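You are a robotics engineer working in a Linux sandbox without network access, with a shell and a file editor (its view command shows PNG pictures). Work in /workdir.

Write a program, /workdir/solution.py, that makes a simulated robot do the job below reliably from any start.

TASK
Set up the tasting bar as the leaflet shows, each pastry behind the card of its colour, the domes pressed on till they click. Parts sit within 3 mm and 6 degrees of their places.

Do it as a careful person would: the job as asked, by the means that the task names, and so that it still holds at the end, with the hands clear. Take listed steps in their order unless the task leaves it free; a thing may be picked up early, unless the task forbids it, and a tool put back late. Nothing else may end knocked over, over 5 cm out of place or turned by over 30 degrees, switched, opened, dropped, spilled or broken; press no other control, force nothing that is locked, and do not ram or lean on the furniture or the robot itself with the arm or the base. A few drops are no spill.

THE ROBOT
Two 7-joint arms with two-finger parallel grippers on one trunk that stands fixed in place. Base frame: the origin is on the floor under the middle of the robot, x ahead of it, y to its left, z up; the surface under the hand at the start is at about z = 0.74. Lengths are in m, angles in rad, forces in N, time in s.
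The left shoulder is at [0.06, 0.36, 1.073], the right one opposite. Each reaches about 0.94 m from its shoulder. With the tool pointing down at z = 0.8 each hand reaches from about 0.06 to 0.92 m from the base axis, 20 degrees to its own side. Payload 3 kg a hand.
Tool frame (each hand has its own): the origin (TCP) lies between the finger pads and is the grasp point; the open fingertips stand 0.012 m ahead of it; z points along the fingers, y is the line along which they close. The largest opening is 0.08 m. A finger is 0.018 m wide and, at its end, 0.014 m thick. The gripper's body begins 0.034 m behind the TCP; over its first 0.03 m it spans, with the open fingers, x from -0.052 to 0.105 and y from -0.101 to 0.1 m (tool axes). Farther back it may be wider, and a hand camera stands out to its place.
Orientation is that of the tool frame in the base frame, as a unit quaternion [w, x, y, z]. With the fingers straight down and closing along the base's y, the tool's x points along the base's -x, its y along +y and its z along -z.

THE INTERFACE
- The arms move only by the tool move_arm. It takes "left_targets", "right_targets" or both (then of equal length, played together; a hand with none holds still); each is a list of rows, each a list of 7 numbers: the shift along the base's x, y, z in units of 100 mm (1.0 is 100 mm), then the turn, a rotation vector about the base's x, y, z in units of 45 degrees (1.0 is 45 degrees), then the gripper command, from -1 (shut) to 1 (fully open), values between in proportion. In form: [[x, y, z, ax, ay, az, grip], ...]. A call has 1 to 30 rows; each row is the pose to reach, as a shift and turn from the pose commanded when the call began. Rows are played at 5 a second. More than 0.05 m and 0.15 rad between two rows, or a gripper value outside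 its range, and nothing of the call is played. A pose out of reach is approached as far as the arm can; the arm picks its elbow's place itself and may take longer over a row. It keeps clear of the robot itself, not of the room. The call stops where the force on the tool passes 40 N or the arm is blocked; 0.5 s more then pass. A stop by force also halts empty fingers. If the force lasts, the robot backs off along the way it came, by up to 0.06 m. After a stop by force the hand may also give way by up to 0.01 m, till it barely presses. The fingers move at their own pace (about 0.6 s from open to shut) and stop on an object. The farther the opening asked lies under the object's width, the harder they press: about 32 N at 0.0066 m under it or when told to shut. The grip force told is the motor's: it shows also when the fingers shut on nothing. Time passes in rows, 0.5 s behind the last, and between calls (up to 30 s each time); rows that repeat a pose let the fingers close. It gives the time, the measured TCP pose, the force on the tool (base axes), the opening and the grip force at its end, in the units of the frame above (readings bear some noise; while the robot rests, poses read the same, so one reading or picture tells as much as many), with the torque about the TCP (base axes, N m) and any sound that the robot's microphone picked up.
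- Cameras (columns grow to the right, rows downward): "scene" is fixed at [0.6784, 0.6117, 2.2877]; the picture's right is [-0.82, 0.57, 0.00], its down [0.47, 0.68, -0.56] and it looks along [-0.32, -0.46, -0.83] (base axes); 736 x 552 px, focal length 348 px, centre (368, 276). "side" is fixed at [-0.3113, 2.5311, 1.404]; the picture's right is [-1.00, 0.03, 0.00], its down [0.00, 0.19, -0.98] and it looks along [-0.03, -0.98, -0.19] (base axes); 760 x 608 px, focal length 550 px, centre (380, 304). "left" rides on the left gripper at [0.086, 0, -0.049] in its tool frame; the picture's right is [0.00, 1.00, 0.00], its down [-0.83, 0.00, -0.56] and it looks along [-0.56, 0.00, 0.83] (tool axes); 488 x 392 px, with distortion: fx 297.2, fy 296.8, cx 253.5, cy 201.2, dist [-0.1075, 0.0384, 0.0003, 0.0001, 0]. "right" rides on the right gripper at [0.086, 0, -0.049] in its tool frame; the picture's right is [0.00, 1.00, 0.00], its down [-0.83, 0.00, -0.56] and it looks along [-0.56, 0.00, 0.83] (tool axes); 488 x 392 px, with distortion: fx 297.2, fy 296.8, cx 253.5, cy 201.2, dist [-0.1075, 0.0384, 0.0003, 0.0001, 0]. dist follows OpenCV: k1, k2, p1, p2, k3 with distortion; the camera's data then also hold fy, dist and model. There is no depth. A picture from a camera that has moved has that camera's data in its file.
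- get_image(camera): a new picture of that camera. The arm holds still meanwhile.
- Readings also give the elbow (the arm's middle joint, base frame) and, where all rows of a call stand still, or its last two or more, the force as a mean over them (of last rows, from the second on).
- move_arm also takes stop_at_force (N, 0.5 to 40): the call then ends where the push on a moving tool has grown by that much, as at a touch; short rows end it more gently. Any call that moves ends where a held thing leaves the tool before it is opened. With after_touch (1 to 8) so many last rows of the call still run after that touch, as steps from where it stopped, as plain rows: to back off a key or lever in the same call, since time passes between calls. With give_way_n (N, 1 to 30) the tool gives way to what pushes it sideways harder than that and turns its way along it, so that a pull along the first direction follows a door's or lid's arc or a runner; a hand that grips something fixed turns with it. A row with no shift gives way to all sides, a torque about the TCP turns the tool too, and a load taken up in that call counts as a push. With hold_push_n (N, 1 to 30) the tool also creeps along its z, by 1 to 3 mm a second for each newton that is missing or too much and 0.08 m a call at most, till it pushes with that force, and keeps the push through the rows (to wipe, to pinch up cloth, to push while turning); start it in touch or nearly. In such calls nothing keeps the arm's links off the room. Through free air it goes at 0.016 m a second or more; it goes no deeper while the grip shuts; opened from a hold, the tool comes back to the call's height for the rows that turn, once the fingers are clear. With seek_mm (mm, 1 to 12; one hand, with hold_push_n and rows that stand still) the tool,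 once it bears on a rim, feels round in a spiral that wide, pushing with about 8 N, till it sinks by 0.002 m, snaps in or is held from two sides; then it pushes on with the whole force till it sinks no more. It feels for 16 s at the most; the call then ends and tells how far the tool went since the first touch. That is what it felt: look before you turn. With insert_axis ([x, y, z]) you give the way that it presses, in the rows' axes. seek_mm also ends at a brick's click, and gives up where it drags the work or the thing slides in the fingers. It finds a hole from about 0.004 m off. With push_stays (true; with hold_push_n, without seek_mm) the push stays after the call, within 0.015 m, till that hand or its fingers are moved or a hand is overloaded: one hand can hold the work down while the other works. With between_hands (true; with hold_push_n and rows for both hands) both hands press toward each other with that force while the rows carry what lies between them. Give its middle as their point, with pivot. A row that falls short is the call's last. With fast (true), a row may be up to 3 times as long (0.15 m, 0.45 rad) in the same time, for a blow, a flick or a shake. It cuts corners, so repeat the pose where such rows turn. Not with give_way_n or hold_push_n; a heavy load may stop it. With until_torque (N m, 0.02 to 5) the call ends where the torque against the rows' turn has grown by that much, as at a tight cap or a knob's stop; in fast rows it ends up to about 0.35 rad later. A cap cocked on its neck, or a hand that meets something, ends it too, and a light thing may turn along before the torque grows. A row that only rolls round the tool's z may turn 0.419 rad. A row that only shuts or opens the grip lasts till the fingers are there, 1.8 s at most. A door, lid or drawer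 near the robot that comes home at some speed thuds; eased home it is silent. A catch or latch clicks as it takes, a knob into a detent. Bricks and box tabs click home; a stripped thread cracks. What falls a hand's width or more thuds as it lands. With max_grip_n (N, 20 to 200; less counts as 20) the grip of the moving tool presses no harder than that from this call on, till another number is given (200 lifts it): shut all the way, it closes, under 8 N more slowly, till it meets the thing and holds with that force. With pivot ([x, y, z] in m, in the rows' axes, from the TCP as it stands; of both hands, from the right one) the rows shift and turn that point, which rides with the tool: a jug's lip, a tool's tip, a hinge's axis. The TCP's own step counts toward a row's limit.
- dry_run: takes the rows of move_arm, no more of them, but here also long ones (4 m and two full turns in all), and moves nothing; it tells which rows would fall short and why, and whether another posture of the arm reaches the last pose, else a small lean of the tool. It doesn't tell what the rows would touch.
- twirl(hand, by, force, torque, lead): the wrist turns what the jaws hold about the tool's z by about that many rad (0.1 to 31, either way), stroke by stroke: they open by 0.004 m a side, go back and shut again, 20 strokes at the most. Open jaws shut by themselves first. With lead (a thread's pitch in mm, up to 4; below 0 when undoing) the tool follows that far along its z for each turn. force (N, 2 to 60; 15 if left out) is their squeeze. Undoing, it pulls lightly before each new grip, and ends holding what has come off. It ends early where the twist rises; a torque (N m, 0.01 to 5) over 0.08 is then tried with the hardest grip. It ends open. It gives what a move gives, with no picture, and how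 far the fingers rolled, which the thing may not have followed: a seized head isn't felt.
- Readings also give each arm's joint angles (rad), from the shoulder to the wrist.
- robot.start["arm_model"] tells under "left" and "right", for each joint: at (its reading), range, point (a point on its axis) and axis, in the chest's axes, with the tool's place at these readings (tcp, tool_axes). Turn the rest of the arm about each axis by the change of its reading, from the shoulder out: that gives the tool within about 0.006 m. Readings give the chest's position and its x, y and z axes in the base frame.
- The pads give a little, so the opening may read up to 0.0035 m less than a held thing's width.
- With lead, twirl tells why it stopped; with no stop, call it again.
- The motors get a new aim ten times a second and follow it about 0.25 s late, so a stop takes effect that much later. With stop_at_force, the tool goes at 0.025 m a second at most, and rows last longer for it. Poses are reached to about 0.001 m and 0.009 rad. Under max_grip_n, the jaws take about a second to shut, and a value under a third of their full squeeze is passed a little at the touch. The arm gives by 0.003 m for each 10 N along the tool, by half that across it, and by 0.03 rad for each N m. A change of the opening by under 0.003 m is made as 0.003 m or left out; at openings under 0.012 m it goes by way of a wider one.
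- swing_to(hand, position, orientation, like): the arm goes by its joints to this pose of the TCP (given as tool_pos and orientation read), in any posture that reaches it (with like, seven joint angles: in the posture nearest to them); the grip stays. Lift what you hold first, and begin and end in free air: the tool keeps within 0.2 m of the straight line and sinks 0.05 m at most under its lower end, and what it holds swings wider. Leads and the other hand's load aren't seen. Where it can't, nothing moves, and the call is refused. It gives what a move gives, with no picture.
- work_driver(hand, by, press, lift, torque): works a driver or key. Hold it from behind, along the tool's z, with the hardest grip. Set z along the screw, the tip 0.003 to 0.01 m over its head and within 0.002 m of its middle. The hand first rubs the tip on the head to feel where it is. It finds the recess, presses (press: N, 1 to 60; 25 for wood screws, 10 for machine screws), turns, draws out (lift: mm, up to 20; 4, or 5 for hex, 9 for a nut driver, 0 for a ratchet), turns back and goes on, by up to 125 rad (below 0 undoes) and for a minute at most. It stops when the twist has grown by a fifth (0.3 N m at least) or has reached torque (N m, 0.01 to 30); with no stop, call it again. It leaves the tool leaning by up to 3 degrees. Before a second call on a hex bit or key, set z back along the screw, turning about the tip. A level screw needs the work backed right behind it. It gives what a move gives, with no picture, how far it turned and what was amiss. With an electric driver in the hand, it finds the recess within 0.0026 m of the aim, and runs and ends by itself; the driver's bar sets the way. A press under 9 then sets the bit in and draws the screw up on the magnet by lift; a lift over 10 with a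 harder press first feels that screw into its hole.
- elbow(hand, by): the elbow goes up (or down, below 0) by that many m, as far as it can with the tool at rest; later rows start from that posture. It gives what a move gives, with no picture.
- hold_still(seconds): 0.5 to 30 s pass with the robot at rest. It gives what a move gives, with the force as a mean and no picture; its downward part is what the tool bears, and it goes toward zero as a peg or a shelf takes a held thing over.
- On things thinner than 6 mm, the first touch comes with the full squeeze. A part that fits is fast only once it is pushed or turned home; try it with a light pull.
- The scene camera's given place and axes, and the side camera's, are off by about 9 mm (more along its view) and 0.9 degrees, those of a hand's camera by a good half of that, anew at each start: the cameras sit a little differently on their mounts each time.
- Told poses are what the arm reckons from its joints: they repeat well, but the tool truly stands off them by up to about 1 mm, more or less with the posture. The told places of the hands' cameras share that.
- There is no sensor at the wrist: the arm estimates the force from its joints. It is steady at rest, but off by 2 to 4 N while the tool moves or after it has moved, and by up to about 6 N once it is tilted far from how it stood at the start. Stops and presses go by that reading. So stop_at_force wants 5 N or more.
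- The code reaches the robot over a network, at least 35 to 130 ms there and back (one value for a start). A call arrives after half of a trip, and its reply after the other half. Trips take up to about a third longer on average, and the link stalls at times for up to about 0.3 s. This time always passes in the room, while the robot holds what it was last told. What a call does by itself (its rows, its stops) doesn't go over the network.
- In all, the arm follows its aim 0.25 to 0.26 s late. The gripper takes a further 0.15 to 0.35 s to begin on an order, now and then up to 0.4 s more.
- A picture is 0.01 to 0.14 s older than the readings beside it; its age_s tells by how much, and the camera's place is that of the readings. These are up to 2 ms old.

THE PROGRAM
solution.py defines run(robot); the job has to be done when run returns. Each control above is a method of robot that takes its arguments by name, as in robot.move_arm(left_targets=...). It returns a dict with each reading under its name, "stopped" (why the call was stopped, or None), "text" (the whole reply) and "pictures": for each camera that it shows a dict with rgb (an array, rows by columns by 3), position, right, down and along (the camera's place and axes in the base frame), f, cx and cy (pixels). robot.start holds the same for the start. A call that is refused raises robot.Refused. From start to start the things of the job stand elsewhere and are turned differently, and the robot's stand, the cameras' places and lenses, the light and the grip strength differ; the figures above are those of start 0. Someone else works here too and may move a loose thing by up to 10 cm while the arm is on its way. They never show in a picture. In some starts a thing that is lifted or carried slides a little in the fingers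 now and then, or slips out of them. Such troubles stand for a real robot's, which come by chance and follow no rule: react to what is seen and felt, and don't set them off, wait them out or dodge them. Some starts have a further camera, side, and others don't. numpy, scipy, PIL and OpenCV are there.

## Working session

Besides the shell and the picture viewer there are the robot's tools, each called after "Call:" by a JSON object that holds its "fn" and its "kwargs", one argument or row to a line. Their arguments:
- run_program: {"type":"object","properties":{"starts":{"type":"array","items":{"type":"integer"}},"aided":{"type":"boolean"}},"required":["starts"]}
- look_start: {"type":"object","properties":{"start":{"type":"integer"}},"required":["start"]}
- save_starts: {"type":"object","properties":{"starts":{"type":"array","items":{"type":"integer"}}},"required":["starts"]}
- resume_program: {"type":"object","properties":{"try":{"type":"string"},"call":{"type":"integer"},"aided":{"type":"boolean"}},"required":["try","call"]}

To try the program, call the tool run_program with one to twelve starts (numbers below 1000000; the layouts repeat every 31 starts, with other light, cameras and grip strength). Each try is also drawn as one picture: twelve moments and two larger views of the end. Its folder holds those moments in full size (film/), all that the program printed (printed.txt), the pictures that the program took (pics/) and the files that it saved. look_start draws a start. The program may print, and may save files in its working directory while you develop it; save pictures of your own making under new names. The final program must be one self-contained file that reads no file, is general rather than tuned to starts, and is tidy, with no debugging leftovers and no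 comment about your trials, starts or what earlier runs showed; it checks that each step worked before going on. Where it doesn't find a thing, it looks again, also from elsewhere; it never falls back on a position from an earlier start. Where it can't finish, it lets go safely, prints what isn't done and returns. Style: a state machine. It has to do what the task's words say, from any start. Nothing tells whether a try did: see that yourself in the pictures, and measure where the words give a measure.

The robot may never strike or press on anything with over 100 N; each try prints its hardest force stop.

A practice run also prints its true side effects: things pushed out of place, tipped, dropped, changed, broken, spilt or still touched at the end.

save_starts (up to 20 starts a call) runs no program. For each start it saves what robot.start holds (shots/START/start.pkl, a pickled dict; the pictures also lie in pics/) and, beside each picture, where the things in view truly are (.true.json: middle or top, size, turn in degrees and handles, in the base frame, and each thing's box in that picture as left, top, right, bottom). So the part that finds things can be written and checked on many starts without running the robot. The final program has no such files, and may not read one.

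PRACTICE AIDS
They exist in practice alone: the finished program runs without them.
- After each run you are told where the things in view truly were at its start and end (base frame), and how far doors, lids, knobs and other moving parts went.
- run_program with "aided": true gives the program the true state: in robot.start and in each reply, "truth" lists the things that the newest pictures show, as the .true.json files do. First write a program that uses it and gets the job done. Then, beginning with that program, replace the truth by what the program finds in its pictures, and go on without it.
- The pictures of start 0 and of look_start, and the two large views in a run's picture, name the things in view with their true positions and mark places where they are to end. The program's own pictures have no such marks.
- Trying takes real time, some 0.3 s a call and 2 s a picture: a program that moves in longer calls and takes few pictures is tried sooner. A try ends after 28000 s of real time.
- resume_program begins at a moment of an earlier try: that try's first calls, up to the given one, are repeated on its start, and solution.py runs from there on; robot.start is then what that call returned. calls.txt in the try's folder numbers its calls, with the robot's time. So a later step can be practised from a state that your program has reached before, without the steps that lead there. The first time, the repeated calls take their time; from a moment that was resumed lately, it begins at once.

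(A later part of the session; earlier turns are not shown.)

```bash
cd /workdir && cat dev/src/50_job.py
```

```text
# ---------------------------------------------------------------- the job

# Survey poses of the left hand (x, y, z, yaw, pitch in degrees); the right hand takes their mirror images.
# The second round looks from elsewhere.
SURVEYS = (((0.42, 0.48, 1.12, 0, 15), (0.68, 0.42, 1.12, 0, 5), (0.66, 0.07, 1.12, 10, 5),
            (0.45, 0.08, 1.12, 0, 15), (0.63, 0.08, 1.03, -110, 10), (0.60, 0.0, 1.0, 45, 10)),
           ((0.40, 0.52, 1.04, 60, 10), (0.62, 0.56, 1.04, 70, 10), (0.70, 0.32, 1.04, 170, -10),
            (0.68, 0.12, 1.06, -60, 10), (0.42, 0.22, 1.02, -50, 10)))
MOST_TRIES, MOST_MISSES, MOST_SURVEYS = 7, 14, 30
TOUCH, MOST_PRESS = 5.0, 33.0
SOFT_SINK = 0.004


class State(Enum):
    SURVEY = auto()
    CHOOSE = auto()
    APPROACH = auto()
    GRASP = auto()
    CARRY = auto()
    AIM = auto()
    INSERT = auto()
    PRESS = auto()
    RELEASE = auto()
    CHECK = auto()
    PUT_BACK = auto()
    FINISH = auto()
    DONE = auto()


class Job:
    """The state machine: each state is the method of its name and returns the next state."""

    def __init__(self, robot):
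        self.link = Link(robot)
        self.arms = [Arm(self.link, 'left'), Arm(self.link, 'right')]
        self.scene = Scene()
        self.surveys = 0
        self.rounds, self.views = 0, []     # survey rounds and their views since anything was last touched
        self.lost_at = None                 # where to look more closely in the next survey
        self.tries, self.failed_plans, self.given_up = Counter(), [], set()
        self.doubted = set()                # seats at which the board seemed moved
        self.plan = self.arm = self.part = None
        self.seat = self.fallbacks = None   # where the part is taken, and where it can be put back
        self.held = None                    # its frame in the tool, while it is held
        self.goal = self.misses = None

    def run(self):
        state = State.SURVEY
        while state is not State.DONE:
            try:
                state = getattr(self, state.name.lower())()
            except self.link.robot.Refused as refusal:
                print('The robot refused:', refusal)
                state = State.DONE if state is State.FINISH else State.FINISH
        for seat in self.scene.seats:
            if not self.scene.is_filled(seat):
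                print('Not done:', seat)

    # ---- helpers

    def travel(self, arm, goal):
        """Takes the hand, with what it holds, to the goal by a clear way. Returns whether it got there."""
        load = (self.part, self.held) if self.held and arm is self.arm else ()
        route = find_route(arm, arm.pose, goal, self.scene.solids(), hand_body(arm.opening, *load))
        return bool(route) and arm.can_follow(route) and arm.move(*route)

    def park(self, arms):
        for arm in arms:
            if np.linalg.norm(arm.pose[:3] - arm.park[:3]) > 0.02 and not self.travel(arm, arm.park):
                arm.rise(0.05)
                self.travel(arm, arm.park)

    def look_round(self, arm):
        """Views from the survey's poses and from round the place where a part was lost."""
        self.park(self.arms)
        arm.set_opening(FULL_OPENING)
        poses = [pose_at((x, y * arm.side, z), yaw * arm.side * DEG, pitch * DEG)
                 for x, y, z, yaw, pitch in SURVEYS[self.rounds % len(SURVEYS)]]
        if self.lost_at is not None and arm is self.arm:
            x, y = self.lost_at[:2] - arm.shoulder[:2]
            poses += [pose_at((*self.lost_at[:2], TABLE_Z + 0.2), math.atan2(y, x) + yaw * DEG, 10 * DEG) for yaw in (-60, 0, 60)]
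        return [arm.look() for pose in poses if self.travel(arm, pose)]

    def find_board(self):
        """Finds the board and calibrates both cameras on it."""
        own_views = [[view for view in self.views if view.camera is arm.camera] for arm in self.arms]
        if not all(own_views):
            return
        for views in own_views:
            views[0].camera.correction[:3] = find_pads(views)
            for view in views:
                view.update()
        coarse = spot_board(self.views)
        fits = [calibrate(views, coarse) for views in own_views] if coarse else []
        if fits and min(fit.share for fit in fits) > 0.3:
            a, b = (fit.frame for fit in fits)
            self.scene.board = upright((*(a.origin + b.origin)[:2] / 2, TABLE_Z), a.yaw + wrap(b.yaw - a.yaw) / 2)

    def fail(self, what):
        """Counts a failed try on the present part."""
        print(f'{self.part}: {what}')
        self.tries[self.part] += 1
        self.failed_plans.append(self.plan)

    def lose(self, what):
        """Backs off and has the part looked for."""
        self.fail(what)
        self.held = self.part.frame = None
        self.lost_at = self.arm.pose[:3]
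        self.arm.rise(max(0.01, TABLE_Z + self.part.height + 0.1 - self.arm.pose[2]))
        return State.SURVEY

    def aim_hand(self, frame):
        """Notes that the part stands at this frame and sets the goal so that the planned hold fits it."""
        hold, pick = self.plan.hold.frame, self.plan.pick
        planned = tool_frame(pick) @ hold
        self.part.frame = frame if self.part.yaw_step else upright(frame.origin, planned.yaw)
        self.goal = tool_pose(like(self.part.frame, planned) @ hold.inverse(), pick[3])

    def close_on_part(self):
        arm, part = self.arm, self.part
        if part.is_soft:
            snug = part.width - 0.0006 * min(self.tries[part], 3)
            arm.set_opening(part.width + 0.004, max_grip_n=part.grip_force)
            arm.cradle([snug - 0.0013] * 2 + [snug] * 2, SOFT_SINK)
        else:
            arm.set_opening(0.0, max_grip_n=part.grip_force)
        pose = arm.pose
        self.held = tool_frame(pose_at(pose, self.goal[3], pose[4])).inverse() @ part.frame
        self.held.origin[1] = 0.0

    def feels_part(self):
        return abs(self.arm.opening - self.part.width) < 0.004 and self.arm.squeeze > 0.8

    def watch_part(self):
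        """Looks at the held part and notes if it has slid. Returns the view, or None if the part is gone."""
        arm, part = self.arm, self.part
        view = arm.look()
        fit = measure_held(view, part, self.held)
        if not (self.feels_part() or part.is_soft and fit.share > 0.4):
            if part.is_soft:
                arm.set_opening(part.width - 0.003)
            if not self.feels_part():
                return None
        seen = view.tool.inverse() @ fit.frame
        ends = corners((-part.half[0], part.half[0]), [0], [0])
        if fit.share > 0.5 and np.linalg.norm(seen(ends) - self.held(ends), axis=1).max() > 0.0015:
            self.held = seen
        return view

    def board_seen(self, view, load=()):
        """The board as this view has it at the seat; None if it seems to have been moved."""
        scene, seat = self.scene, self.seat
        fit = scene.measure_board(view, seat, load)
        shift = apart(fit.frame(seat.frame.origin), scene.board(seat.frame.origin))
        if fit.count < 45 and fit.share > 0.35:
            return scene.board
        if fit.share > 0.35 and shift < SEAT_TOLERANCE:
            return fit.frame
        return scene.board if seat in self.doubted else None

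    def has_clicked(self):
        return any('snap' in sound or 'click' in sound for sound in self.link.sounds)

    def set_down_here(self):
        """Lowers the held part until it touches something."""
        lowest = (self.arm.tool @ self.held).origin[2]
        self.seat = Spot(self.arm.tool @ self.held)
        self.arm.lower(raised(self.arm.pose, TABLE_Z - lowest), TOUCH)

    # ---- states

    def survey(self):
        """Looks over the whole table with both hands and finds the board, the leaflet and the parts."""
        scene = self.scene
        for arm in self.arms:
            self.views += self.look_round(arm)
        self.surveys, self.rounds, self.lost_at = self.surveys + 1, self.rounds + 1, None
        if scene.board:
            scene.find_board_again(self.views)
        else:
            self.find_board()
        if scene.board:
            scene.leaflet = find_leaflet(self.views) or scene.leaflet
            scene.review(self.views)
            scene.find_missing(self.views, everywhere=self.surveys > 1)
        if self.rounds < len(SURVEYS) and not all(part.frame for part in scene.parts):
            return State.SURVEY
        return State.CHOOSE if scene.board else State.FINISH

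    def choose(self):
        """Picks the next part of the first unfinished step, with a hand and a grip for it."""
        scene = self.scene
        may_survey = not self.rounds and self.surveys < MOST_SURVEYS
        waiting = [seat for seat in scene.open_seats() if seat not in self.given_up]
        if not waiting:
            return State.SURVEY if may_survey else State.FINISH
        step = [seat for seat in waiting if seat.kind is waiting[0].kind]
        loose = [part for part in scene.parts if part.frame and not part.seat and self.tries[part] < MOST_TRIES]
        jobs = [(part, seat) for seat in step for part in loose if seat.takes(part)]
        self.plan = best_plan(scene, self.arms, jobs, self.failed_plans)
        if jobs and not self.plan:
            movable = [part for part in loose if not isinstance(part, Card)]
            self.plan = clearing_plan(scene, self.arms, jobs, movable, self.failed_plans)
        if self.plan:
            self.arm, self.part, self.seat = self.plan.arm, self.plan.part, self.plan.seat
            self.tries[self.part] += isinstance(self.seat, Spot)
            return State.APPROACH
        if may_survey:
            return State.SURVEY
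        self.given_up.update(step)
        return State.CHOOSE

    def approach(self):
        """Goes over the part and looks where it is now."""
        arm, part, scene = self.arm, self.part, self.scene
        self.rounds, self.views = 0, []
        self.park(other for other in self.arms if other is not arm)
        if arm.asked_opening != self.plan.hold.grip.opening:
            arm.set_opening(self.plan.hold.grip.opening)
        if not self.travel(arm, raised(self.plan.pick, LOOK_HEIGHT)):
            self.fail('the hand did not get over it')
            return State.CHOOSE
        frame = scene.find_near(part, [arm.look()], part.frame, 0.008)
        if frame is None:
            scene.mistaken.append((part, part.frame.origin))
            return self.lose('not where it was')
        self.aim_hand(frame)
        return State.GRASP

    def grasp(self):
        """Goes down round the part, looks at it once more, closes the fingers and lifts it."""
        arm, part, scene = self.arm, self.part, self.scene
        over = SOFT_SINK * part.is_soft
        arm.move(raised(self.goal, LOOK_HEIGHT - 0.005))
        if arm.lower(raised(self.goal, over), TOUCH) > 0.002:
            return self.lose('the hand met something on its way down')
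        fit = scene.measure(part, [arm.look()], part.frame)
        if fit.share < 0.35 or apart(fit.frame.origin, part.frame.origin) > 0.005:
            return self.lose('not between the fingers')
        self.aim_hand(fit.frame)
        arm.move(raised(self.goal, over))
        self.close_on_part()
        if not part.is_soft and not self.feels_part():
            arm.set_opening(self.plan.hold.grip.opening)
            return self.lose('missed by the fingers')
        self.fallbacks = [scene.home_of(part), *scene.free_spots(part, 3)]
        part.frame = None
        arm.rise(0.03, speed=0.05)
        return State.CARRY if self.watch_part() else self.lose('slipped out')

    def carry(self):
        """Takes the part over its place."""
        arm, part, scene = self.arm, self.part, self.scene
        options = stances(arm, part, self.held, self.seat.release_frame(scene.board), release_opening(part), scene.solids())
        options.sort(key=lambda stance: stance.cost + part.flip_cost * stance.flipped + travel_cost(arm.pose, stance.pose))
        self.misses = 0
        for pose in [stance.pose for stance in options[:6]] + [self.plan.place] * (self.seat is self.plan.seat):
            if self.travel(arm, raised(pose, LOOK_HEIGHT)):
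                return State.AIM
            if not self.watch_part():
                return self.lose('slipped out')
        self.fail('no way to its place')
        return State.PUT_BACK

    def aim(self):
        """Measures the part in the fingers and the board, and brings the part just over its place."""
        arm, part, seat = self.arm, self.part, self.seat
        over = seat.depth + 0.005
        for _ in range(3):
            view = self.watch_part()
            if not view:
                return self.lose('slipped out')
            now = arm.tool @ self.held
            board = self.board_seen(view, part.solids(now)) if isinstance(seat, Seat) else self.scene.board
            if not board:
                self.doubted.add(seat)
                self.fail('the board is not where it was')
                return State.PUT_BACK
            target = seat.release_frame(board)
            target = like(target, now) if part.yaw_step else upright(target.origin, now.yaw)
            self.goal = tool_pose(target @ self.held.inverse(), arm.yaw)
            height = arm.pose[2] - self.goal[2]
            if height < over + 0.004:
                break
            arm.move(raised(self.goal, height - 0.003))
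            arm.lower(raised(self.goal, over), TOUCH + 1)
        return State.INSERT

    def insert(self):
        """Lowers the part into its place; where it lands on the rim, aims anew and a little to one side."""
        arm, seat = self.arm, self.seat
        angle, radius = 2.4 * self.misses, 0.0008 * math.sqrt(self.misses)
        goal = self.goal + [radius * math.cos(angle), radius * math.sin(angle), 0, 0, 0, 0]
        self.link.sounds.clear()
        arm.move(raised(goal, seat.depth + 0.004))
        if seat.depth:
            left = arm.lower(goal, TOUCH + 1, 0.002)
        else:
            left = arm.lower(raised(goal, -0.003), TOUCH, 0.001)
        if not self.part.is_soft and not self.feels_part():
            return self.lose('slipped out')
        if isinstance(self.part, Dome) and isinstance(seat, Seat):
            return State.PRESS if left < seat.depth + 0.0015 else self.try_again('does not go on', 1)
        return State.RELEASE if not seat.depth or left < seat.depth - 0.004 else self.try_again('does not go in', 1)

    def try_again(self, what, misses):
        self.misses += misses
        self.arm.rise(0.005)
        if self.misses < MOST_MISSES:
            return State.AIM
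        self.fail(what)
        self.arm.rise(0.03)
        return State.PUT_BACK

    def press(self):
        """Presses the dome down until it clicks."""
        arm = self.arm
        for _ in range(12):
            if self.has_clicked() or arm.push > MOST_PRESS:
                break
            arm.nudge(-0.0015 * UP)
        arm.nudge(0.0003 * max(0.0, arm.push - 2) * UP)
        return State.RELEASE if self.has_clicked() else self.try_again('does not click', 3)

    def release(self):
        """Opens the fingers and takes the hand up."""
        self.arm.set_opening(release_opening(self.part))
        self.held = None
        self.arm.rise(LOOK_HEIGHT)
        return State.CHECK

    def check(self):
        """Looks whether the part stands where it was to go."""
        part, seat, scene = self.part, self.seat, self.scene
        view = self.arm.look()
        if isinstance(seat, Spot):
            part.frame = scene.find_near(part, [view], seat.frame, 0.015)
            if not part.frame:
                return self.lose('did not stay where it was set down')
            return State.CHOOSE if seat is self.plan.seat else State.SURVEY
        board = self.board_seen(view, part.solids(scene.board @ seat.frame)) or scene.board
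        fit = scene.measure(part, [view], board @ seat.frame)
        if fit.share < 0.35 or apart(fit.frame.origin, board(seat.frame.origin)) > SEAT_TOLERANCE:
            return self.lose('is not in its place')
        scene.put(part, seat)
        return State.CHOOSE

    def put_back(self):
        """Chooses where to set down a part that can't be brought to its place."""
        if self.fallbacks:
            self.seat = self.fallbacks.pop(0)
            return State.CARRY
        self.set_down_here()
        return State.RELEASE

    def finish(self):
        """Sets down what is still held and takes both hands away."""
        if self.held:
            self.set_down_here()
            self.release()
        self.park(self.arms)
        return State.DONE


def run(robot):
    Job(robot).run()
```

```bash
cd /workdir && cat dev/src/10_view.py dev/src/15_edges.py dev/src/20_board.py dev/src/22_leaflet.py
```

```text
# ---------------------------------------------------------------- pictures

class Camera:
    """What is known about a hand camera: its told seat in the tool, the correction to it, its colour cast."""

    def __init__(self, picture, tool):
        self.seat = tool.inverse() @ told_frame(picture)
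        self.correction = np.zeros(6)
        self.table_tint = None


def told_frame(picture):
    u, _, vt = np.linalg.svd(np.array([picture['right'], picture['down'], picture['along']], float).T)
    return Frame(picture['position'], u @ vt)


class View:
    """One picture of a hand camera, with its colours scaled so that the table top is (1, 1, 1)."""

    def __init__(self, picture, camera, opening):
        self.camera, self.opening = camera, opening
        self.told = told_frame(picture)
        self.tool = self.told @ camera.seat.inverse()
        self.focal = np.array([picture['f'], picture.get('fy', picture['f'])])
        self.centre = np.array([picture['cx'], picture['cy']])
        self.dist = np.array(picture.get('dist', np.zeros(5)), float)
        self.clear = np.ones(picture['rgb'].shape[:2], np.uint8)
        self.update()
        rgb = cv2.GaussianBlur(picture['rgb'].astype(np.float32), (0, 0), 0.6) + 4.0
        self.colour = rgb / self.table_colour(rgb)
        log = np.log(cv2.GaussianBlur(self.colour, (0, 0), 0.7))
        self.light, self.red, self.yellow = log.mean(axis=2), log[..., 0] - log[..., 1], log[..., 1] - log[..., 2]

    def correct(self, correction):
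        self.frame = self.told.moved(correction)
        self.place = self.frame.origin

    def update(self):
        """Applies the camera's correction and leaves out the fingers."""
        self.correct(self.camera.correction)
        self.clear[:] = 1
        for side in (1, -1):
            for piece in finger_pieces(side, self.opening):
                self.hide(self.tool(piece))

    def table_colour(self, rgb):
        x, y = np.meshgrid(np.arange(*WORK_X, 0.005), np.arange(*WORK_Y, 0.005))
        pixels = self.project(np.stack([x, y, 0 * x + TABLE_Z], -1))
        seen = np.log(sample(rgb, np.vstack([pixels[self.sees(pixels)], self.centre])))
        tints = -np.diff(seen, axis=1)
        tint = np.median(tints, axis=0) if self.camera.table_tint is None else self.camera.table_tint
        level = np.median(seen[:, 1])
        for radius in ((0.15, 0.08, 0.05) if self.camera.table_tint is None else (0.04,)):
            near = np.linalg.norm(tints - tint, axis=1) < radius
            if near.sum() > 0.1 * len(near):
                tint, level = np.median(tints[near], axis=0), np.median(seen[near, 1])
        if self.camera.table_tint is None:
            self.camera.table_tint = tint
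        return np.exp(level + np.array([tint[0], 0, -tint[1]])).astype(np.float32)

    def hide(self, points, margin=3):
        """Leaves out what lies behind the convex body with these corner points."""
        hull = cv2.convexHull(np.clip(self.project(points), -2000, 2000).round().astype(np.int32))
        cv2.fillConvexPoly(self.clear, hull, 0)
        cv2.polylines(self.clear, [hull], True, 0, 2 * margin + 1)

    def without(self, solids):
        """A copy that also leaves out these solids."""
        view = copy.copy(self)
        view.clear = self.clear.copy()
        for solid in solids:
            points = solid.hull[self.frame.local(solid.hull)[:, 2] > 0.005]
            if len(points) > 2:
                view.hide(points, 1)
        return view

    def project(self, points):
        """Pixels of points; those behind the camera or far off its axis land outside the picture."""
        q = self.frame.local(points)
        depth = np.maximum(q[..., 2], 1e-4)
        x, y = np.clip(q[..., 0] / depth, -9, 9), np.clip(q[..., 1] / depth, -9, 9)
        r2 = np.minimum(x * x + y * y, 2.5)
        k1, k2, p1, p2, k3 = self.dist
        gain = 1 + r2 * (k1 + r2 * (k2 + r2 * k3))
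        xy = np.stack([x * gain + 2 * p1 * x * y + p2 * (r2 + 2 * x * x),
                       y * gain + p1 * (r2 + 2 * y * y) + 2 * p2 * x * y], -1)
        return xy * self.focal + self.centre

    def rays(self, pixels):
        k = np.array([[self.focal[0], 0, self.centre[0]], [0, self.focal[1], self.centre[1]], [0, 0, 1]])
        n = cv2.undistortPointsIter(np.asarray(pixels, float).reshape(-1, 1, 2), k, self.dist, None, None,
                                    (cv2.TERM_CRITERIA_COUNT, 15, 0)).reshape(-1, 2)
        return unit(np.c_[n, np.ones(len(n))] @ self.frame.axes.T)

    def on_level(self, pixels, z):
        d = self.rays(pixels)
        return self.place + d * ((z - self.place[2]) / np.minimum(d[:, 2], -1e-3))[:, None]

    def inside(self, pixels, margin=2.0):
        rows, columns = self.clear.shape
        return np.all((pixels > margin) & (pixels < np.array([columns, rows]) - 1 - margin), axis=-1)

    def sees(self, pixels, margin=2.0):
        """Which pixels lie in the picture and clear of the fingers and of what they hold."""
        return self.inside(pixels, margin) & (sample(self.clear, pixels) > 0)


def sample(image, pixels):
    """The image's values at any array of pixels."""
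    flat = np.asarray(pixels, np.float32).reshape(-1, 2)
    padded = np.pad(flat, ((0, 256 - len(flat) % 256), (0, 0))).reshape(-1, 256, 2)
    out = cv2.remap(image, padded, None, cv2.INTER_LINEAR, borderMode=cv2.BORDER_REPLICATE)
    return out.reshape((-1,) + image.shape[2:])[:len(flat)].reshape(pixels.shape[:-1] + image.shape[2:])


def finger_pieces(side, opening):
    """A finger as two convex pieces, in the tool frame."""
    inner = opening / 2
    tip = corners((-0.009, 0.0095), (inner, inner + 0.0145), (-0.007, 0.0095))
    shank = np.vstack([corners((-0.009, 0.0105), (inner + 0.007, inner + 0.016), (-0.007,)),
                       corners((-0.011, 0.011), (inner + 0.010, inner + 0.028), (-0.030,))])
    return [piece * [1, side, 1] for piece in (tip, shank)]


# ---------------------------------------------------------------- fitting outlines to pictures
# An outline is an array with a row per edge point: place, outward normal, tangent, and the mix of
# (red, green, blue) that rises outward across the edge.

LIGHTER = np.array([1, 1, 1]) / 3


def edge_line(a, b, normal, count, mix):
    a, b = np.array(a, float), np.array(b, float)
    places = a + (b - a) * np.linspace(0, 1, count)[:, None]
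    return np.hstack([places, np.tile(np.r_[normal, unit(b - a), mix], (count, 1))])


def edge_ring(centre, radius, count, mix):
    angle = np.arange(count) * 2 * math.pi / count
    out = np.c_[np.cos(angle), np.sin(angle), 0 * angle]
    return np.hstack([np.array(centre) + radius * out, out, np.cross(UP, out), np.tile(mix, (count, 1))])


def revolved(profile, count=32):
    """The corner points of a round body, from (radius, height) pairs."""
    return np.vstack([edge_ring((0, 0, z), radius, count, LIGHTER)[:, :3] for radius, z in profile])


def silhouette(points, eye, count, mix):
    """The outline of the convex body with these corner points, as seen from the eye."""
    look = unit(points.mean(axis=0) - eye)
    right = unit(np.cross(look, (0.3, 0.1, 1.0)))
    flat = (points - eye) @ np.c_[right, np.cross(look, right)] / ((points - eye) @ look)[:, None]
    order = cv2.convexHull((flat * 1000).astype(np.float32), returnPoints=False).ravel()
    order = np.r_[order, order[0]]
    run = np.r_[0, np.cumsum(np.linalg.norm(np.diff(flat[order], axis=0), axis=1))]
    at = np.interp((np.arange(count) + 0.5) / count * run[-1], run, np.arange(len(run)))
    a, b = points[order[at.astype(int)]], points[order[at.astype(int) + 1]]
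    places = a + (b - a) * (at % 1)[:, None]
    normals = unit(np.cross(b - a, places - eye))
    normals *= np.sign(np.sum(normals * (places - points.mean(axis=0)), axis=1))[:, None]
    return np.hstack([places, normals, unit(np.cross(places - eye, normals)), np.tile(mix, (count, 1))])


def facing(outline, eye):
    """How far each edge's normal points toward the eye, from -1 to 1."""
    return np.sum(unit(eye - outline[:, :3]) * outline[:, 3:6], axis=1)


class Match:
    """The edges of a picture that lie within `reach` pixels of an outline."""

    def __init__(self, view, outline, frame, reach, colour=None):
        pixels = view.project(frame(outline[:, :3]))
        along = unit(view.project(frame(outline[:, :3] + outline[:, 6:9] * 1e-4)) - pixels)
        across = np.c_[-along[:, 1], along[:, 0]]
        outward = view.project(frame(outline[:, :3] + outline[:, 3:6] * 1e-4)) - pixels
        across *= np.where(np.sum(outward * across, axis=1) < 0, -1, 1)[:, None]
        offsets = np.arange(-reach - 1, reach + 1.01, 0.5)
        scan = pixels[:, None] + offsets[:, None] * across[:, None]
        image = view.colour if colour is None else colour
        profile = sum(sample(image, scan + k * along[:, None]) for k in (-1, 0, 1)) / 3
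        level = np.sum(profile * outline[:, None, 9:], axis=2) / (0.15 + profile.mean(axis=(1, 2)))[:, None]
        slope = level[:, 2:] - level[:, :-2]
        peak, row = 1 + np.argmax(slope[:, 1:-1], axis=1), np.arange(len(outline))
        before, top, after = slope[row, peak - 1], slope[row, peak], slope[row, peak + 1]
        fine = np.clip(0.5 * (before - after) / np.minimum(before - 2 * top + after, -1e-9), -1, 1)
        found = pixels + (offsets[peak + 1] + 0.5 * fine)[:, None] * across
        visible = view.sees if colour is None else view.inside
        seen = visible(pixels) & visible(found)
        good = seen & (top > 0.03) & (top >= before) & (top >= after)
        self.view, self.seen = view, int(seen.sum())
        self.points, self.found, self.across = outline[good, :3], found[good], across[good]

    def misses(self, frame):
        return np.sum((self.view.project(frame(self.points)) - self.found) * self.across, axis=1)


def solve(misses, start, slack, reach):
    """Robust least squares over the unknowns that have some slack; the slack also ties them to zero."""
    free, scale = np.flatnonzero(slack), max(0.6, reach / 4)

    def filled(x):
        full = np.zeros(len(slack))
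        full[free] = x * slack[free]
        return full

    def residuals(x):
        e = misses(filled(x))
        return np.r_[np.sign(e) * scale * np.sqrt(np.log1p((e / scale) ** 2)), x]

    return filled(least_squares(residuals, start[free] / slack[free], ftol=1e-4, x_scale=1.0, max_nfev=25).x)


Fit = namedtuple('Fit', 'frame share count')


def fit_body(views, shape, frame, slack, reaches=(8, 4, 2), about=None, start=np.zeros(6)):
    """Fits a body's outline to the views; the slack is given in the axes `about` (by default its own).

    Returns its frame, the share of its visible outline that fits, and the count of these edge points.
    """
    about = about or frame
    held, change, slack = about.inverse() @ frame, np.array(start, float), np.array(slack, float)
    for reach in reaches:
        frame = about.moved(change) @ held
        matches = [Match(view, shape(frame.local(view.place)), frame, reach) for view in views]

        def misses(trial):
            trial_frame = about.moved(trial) @ held
            return np.concatenate([match.misses(trial_frame) for match in matches])

        change = solve(misses, change, slack, reach)
    count = int(np.sum(np.abs(misses(change)) < 1.2))
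    return Fit(about.moved(change) @ held, count / max(1, sum(match.seen for match in matches)), count)


# ---------------------------------------------------------------- spotting things by their colour
# A patch is a rounded rectangle at some height that a colour test fills, with a rim round it that it leaves empty.

Patch = namedtuple('Patch', 'test height half radius rim')


def level_map(views, test, grid, z):
    """On the level z: 1 where the views pass the test, -1 where they fail it, 0 where none sees the place."""
    points = np.dstack([*grid, np.full(grid[0].shape, z)])
    total, weights = np.zeros(grid[0].shape), np.zeros(grid[0].shape)
    for view in views:
        distance2 = np.sum((points - view.place) ** 2, axis=2)
        near = distance2 < 0.7 ** 2
        pixels = view.project(points[near])
        weight = view.sees(pixels) / distance2[near] ** 2
        total[near] += weight * (2 * sample(test(view).astype(np.float32), pixels) - 1)
        weights[near] += weight
    return (total / np.maximum(weights, 1e-9)).astype(np.float32)


def spot(views, patches, level, window, step, yaw_step, least, most):
    """Scores and coarse frames of up to `most` bodies that stand on the level, best first; window is (centre, half width)."""
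    spans = [WORK_X, WORK_Y] if window is None else [(c - window[1], c + window[1]) for c in window[0][:2]]
    grid = np.meshgrid(*[np.arange(*span, step) for span in spans], indexing='ij')
    maps = [level_map(views, patch.test, grid, level + patch.height) for patch in patches]
    yaws = np.arange(0, math.pi, yaw_step) if yaw_step else [0.0]
    best, best_yaw = np.full(grid[0].shape, -1.0), np.zeros(grid[0].shape)
    for yaw in yaws:
        scores = []
        for patch, evidence in zip(patches, maps):
            n = int((math.hypot(*patch.half) + patch.radius + patch.rim) / step) + 1
            gx, gy = np.meshgrid(*[np.arange(-n, n + 1) * step] * 2, indexing='ij')
            c, s = math.cos(yaw), math.sin(yaw)
            beyond = np.hypot(np.maximum(np.abs(c * gx + s * gy) - patch.half[0], 0),
                              np.maximum(np.abs(c * gy - s * gx) - patch.half[1], 0)) - patch.radius
            core, rim = beyond <= 0, (beyond > 0) & (beyond < patch.rim)
            kernel = (core / core.sum() - rim / rim.sum()) / 2
            scores.append(cv2.filter2D(evidence, -1, kernel, borderType=cv2.BORDER_CONSTANT))
        score = (np.min(scores, axis=0) * 3 + np.mean(scores, axis=0)) / 4
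        best_yaw[score > best] = yaw
        best = np.maximum(best, score)
    found = []
    spacing = max(0.03, max(patch.half[0] for patch in patches))
    while len(found) < most and best.max() > least:
        at = np.unravel_index(np.argmax(best), best.shape)
        found.append((best[at], upright((grid[0][at], grid[1][at], level), best_yaw[at])))
        best[np.hypot(grid[0] - grid[0][at], grid[1] - grid[1][at]) < spacing] = -1
    return found


# ---------------------------------------------------------------- the board and the cameras' calibration

OFF_BOARD = np.array([-1.0, 0.0, 1.0])
PAD_FRONT, PAD_THICK, PAD_TIP, PAD_ROOT = 0.009, 0.009, 0.0088, -0.0062


def board_rim(eye):
    """The top edges of the board that stand against the table."""
    (x, y), z = BOARD_HALF, BOARD_TOP
    rim = np.vstack([edge_line((-x + 0.005, s * y, z), (x - 0.005, s * y, z), (0, s, 0), 50, OFF_BOARD) for s in (1, -1)]
                    + [edge_line((s * x, -y + 0.005, z), (s * x, y - 0.005, z), (s, 0, 0), 30, OFF_BOARD) for s in (1, -1)])
    return rim[facing(rim, eye) < -0.01]


def board_band(eye):
    """The edges of the patterned band on the board's front."""
    x, y, low, high = 0.1957, -BOARD_HALF[1], 0.0078, 0.0241
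    band = np.vstack([edge_line((-x, y, z), (x, y, z), (0, 0, s), 50, -OFF_BOARD) for s, z in ((1, high), (-1, low))]
                     + [edge_line((s * x, y, low + 0.002), (s * x, y, high - 0.002), (s, 0, 0), 6, -OFF_BOARD) for s in (1, -1)])
    return band[unit(eye - band[:, :3])[:, 1] < -0.25]


def board_outline(eye):
    z = BOARD_TOP - 0.0008
    cuts = [edge_ring((POT_WELL_X, WELL_Y, z), 0.0178, 24, LIGHTER)]
    cuts += [edge_ring((x, HOLE_Y, z), 0.005, 12, LIGHTER) for x in HOLE_X]
    for x in WELL_X:
        cuts.append(edge_ring((x, WELL_Y, z), 0.027, 24, LIGHTER))
        for s in (1, -1):
            y = SLOT_Y + s * 0.002
            cuts.append(edge_line((x - 0.022, y, z), (x + 0.022, y, z), (0, s, 0), 8, LIGHTER))
            cuts.append(edge_line((x + s * 0.0255, SLOT_Y - 0.0005, z), (x + s * 0.0255, SLOT_Y + 0.0005, z),
                                  (s, 0, 0), 3, LIGHTER))
    cuts = np.vstack(cuts)
    return np.vstack([board_rim(eye), board_band(eye), cuts[np.abs(facing(cuts, eye)) < unit(eye - cuts[:, :3])[:, 2]]])


def pad_outline(opening):
    """The edges of the two black finger pads, in the tool frame."""
    lines = []
    for s in (1, -1):
        inner, outer = s * opening / 2, s * (opening / 2 + PAD_THICK)
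        lines += [
            edge_line((PAD_FRONT, outer, PAD_ROOT + 0.002), (PAD_FRONT, outer, PAD_TIP - 0.002), (0, s, 0), 12, LIGHTER),
            edge_line((PAD_FRONT, inner + s * 0.001, PAD_TIP), (PAD_FRONT, outer - s * 0.002, PAD_TIP), (0, 0, 1), 10, LIGHTER),
            edge_line((-PAD_FRONT, inner + s * 0.001, PAD_ROOT), (-PAD_FRONT, inner + s * 0.005, PAD_ROOT), (0, 0, -1), 8, LIGHTER),
            edge_line((-PAD_FRONT, inner, PAD_ROOT + 0.001), (-PAD_FRONT, inner, PAD_ROOT + 0.004), (0, -s, 0), 6, LIGHTER)]
    return np.vstack(lines)


def find_pads(views):
    """The shift of the camera that puts the pads where a coarse search finds them in the views' mean."""
    view = views[0]
    light = cv2.GaussianBlur(np.log(np.mean([v.colour.mean(axis=2) for v in views], axis=0)), (0, 0), 1.5)
    outline = pad_outline(view.opening)
    step = np.arange(-0.018, 0.0181, 0.0015)
    shifts = corners(step, step, 1.5 * step)
    view.correct(np.zeros(6))
    sides = [view.tool(outline[:, :3] + s * 0.0018 * outline[:, 3:6]) for s in (1, -1)]
    outer, inner = [sample(light, view.project(p - (shifts @ view.told.axes.T)[:, None])) for p in sides]
    return shifts[np.argmax(np.clip(outer - inner, -0.5, 0.8).mean(axis=1))]


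def is_board(view):
    return (view.red > 0.16) & (view.yellow > 0.03) & (view.red + view.yellow > 0.3)


def spot_board(views):
    """A coarse frame of the board, its front told from its back by the dark slots; None if it isn't seen."""
    found = spot(views, [Patch(is_board, BOARD_TOP, BOARD_HALF, 0, 0.02)], TABLE_Z, None, 0.004, 2 * DEG, 0.3, 1)
    if not found:
        return None
    board = fit_body(views, board_rim, found[0][1], (0.02, 0.02, 0, 0, 0, 0.1), (10, 5)).frame
    slots = corners(np.add.outer(WELL_X, np.linspace(-0.02, 0.02, 9)).ravel(), [SLOT_Y], [BOARD_TOP])
    across = np.linspace(-0.008, 0.008, 17)[:, None, None] * np.array([0, 1, 0])

    def slot_depth(trial):
        depth = 0.0
        for view in views:
            pixels = view.project(trial(slots + across))
            light = sample(view.light, pixels)
            depth += np.sum((np.median(light, axis=0) - light.min(axis=0))[view.sees(pixels).all(axis=0)])
        return depth

    return max((upright(board.origin, board.yaw + half_turn) for half_turn in (0, math.pi)), key=slot_depth)


def calibrate(views, coarse):
    """Corrects one camera's seat from its finger pads and the board. Returns the fit of the board."""
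    camera, first = views[0].camera, views[0]
    mean = np.mean([view.colour for view in views], axis=0)
    unknowns = np.r_[camera.correction, np.zeros(6)]
    slack = np.array([0.02, 0.02, 0.02, 0.03, 0.03, 0.03, 0.05, 0.05, 0.02, 0, 0, 0.1])
    for reach in (10, 5, 3, 2):
        board, shape = coarse.moved(unknowns[6:]), board_rim if reach > 3 else board_outline
        pads = Match(first, pad_outline(first.opening), first.tool, max(3, reach * 0.6), mean)
        matches = [Match(view, shape(board.local(view.place)), board, reach) for view in views]

        def misses(trial):
            for view in views:
                view.correct(trial[:6])
            trial_board = coarse.moved(trial[6:])
            return np.concatenate([match.misses(trial_board) for match in matches] + [pads.misses(first.tool)] * 3)

        unknowns = solve(misses, unknowns, slack, reach)
        count = int(np.sum(np.abs(misses(unknowns)) < 1.0))
        camera.correction = unknowns[:6]
        for view in views:
            view.update()
    return Fit(coarse.moved(unknowns[6:]), count / (sum(match.seen for match in matches) + 3 * pads.seen), count)


# ---------------------------------------------------------------- the leaflet on its stand

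LEAFLET_HALF, LEAFLET_LENGTH, LEAFLET_LEAN = 0.21, 0.303, 30 * DEG
OFF_WHITE = np.array([0.3, -0.3, -1.0])


def is_paper(view):
    return (view.red < -0.035) & (view.red > -0.17) & (view.yellow < -0.02) & (view.yellow > -0.2) & (view.light > -0.25)


def on_leaflet(across, up):
    """Points of the sheet in its own frame: x to the right as it is read, y to the back."""
    return corners(across, up, [0]) @ turn((math.pi / 2 - LEAFLET_LEAN, 0, 0)).T + 0.004 * UP


def leaflet_outline(eye):
    a, b, c, d = on_leaflet((-LEAFLET_HALF, LEAFLET_HALF), (0, 0.2))
    return np.vstack([edge_line(a, c, unit(a - b), 60, OFF_WHITE), edge_line(a, b, (-1, 0, 0), 30, OFF_WHITE),
                      edge_line(c, d, (1, 0, 0), 30, OFF_WHITE)])


def find_leaflet(views):
    """The frame of the middle of the leaflet's lower edge, or None if no leaflet faces the robot."""
    across, up = np.linspace(-0.2, 0.2, 9), np.linspace(0.006, 0.12, 4)
    inner = on_leaflet(across, up)
    outer = np.vstack([on_leaflet(across, [-0.012]), on_leaflet((-0.222, 0.222), up)])
    xs, ys = np.arange(0.7, 1.2, 0.008), np.arange(-0.8, 0.8, 0.008)
    grid = np.meshgrid(xs, ys, indexing='ij')
    maps = {z: level_map(views, is_paper, grid, TABLE_Z + z) for z in np.unique(np.r_[inner[:, 2], outer[:, 2]])}

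    def evidence(points, yaw):
        return np.mean([np.roll(maps[z], (-round(x / 0.008), -round(y / 0.008)), (0, 1))
                        for (x, y), z in zip((points @ turn(yaw * UP).T)[:, :2], points[:, 2])], axis=0)

    yaws = np.arange(-114, -65, 3) * DEG
    scores = np.array([evidence(inner, yaw) - evidence(outer, yaw) for yaw in yaws])
    k, i, j = np.unravel_index(np.argmax(scores), scores.shape)
    if scores[k, i, j] < 0.5:
        return None
    coarse = upright((xs[i], ys[j], TABLE_Z), yaws[k])
    return fit_body(views, leaflet_outline, coarse, (0.02, 0.02, 0, 0, 0, 0.1), (12, 6, 3)).frame
```

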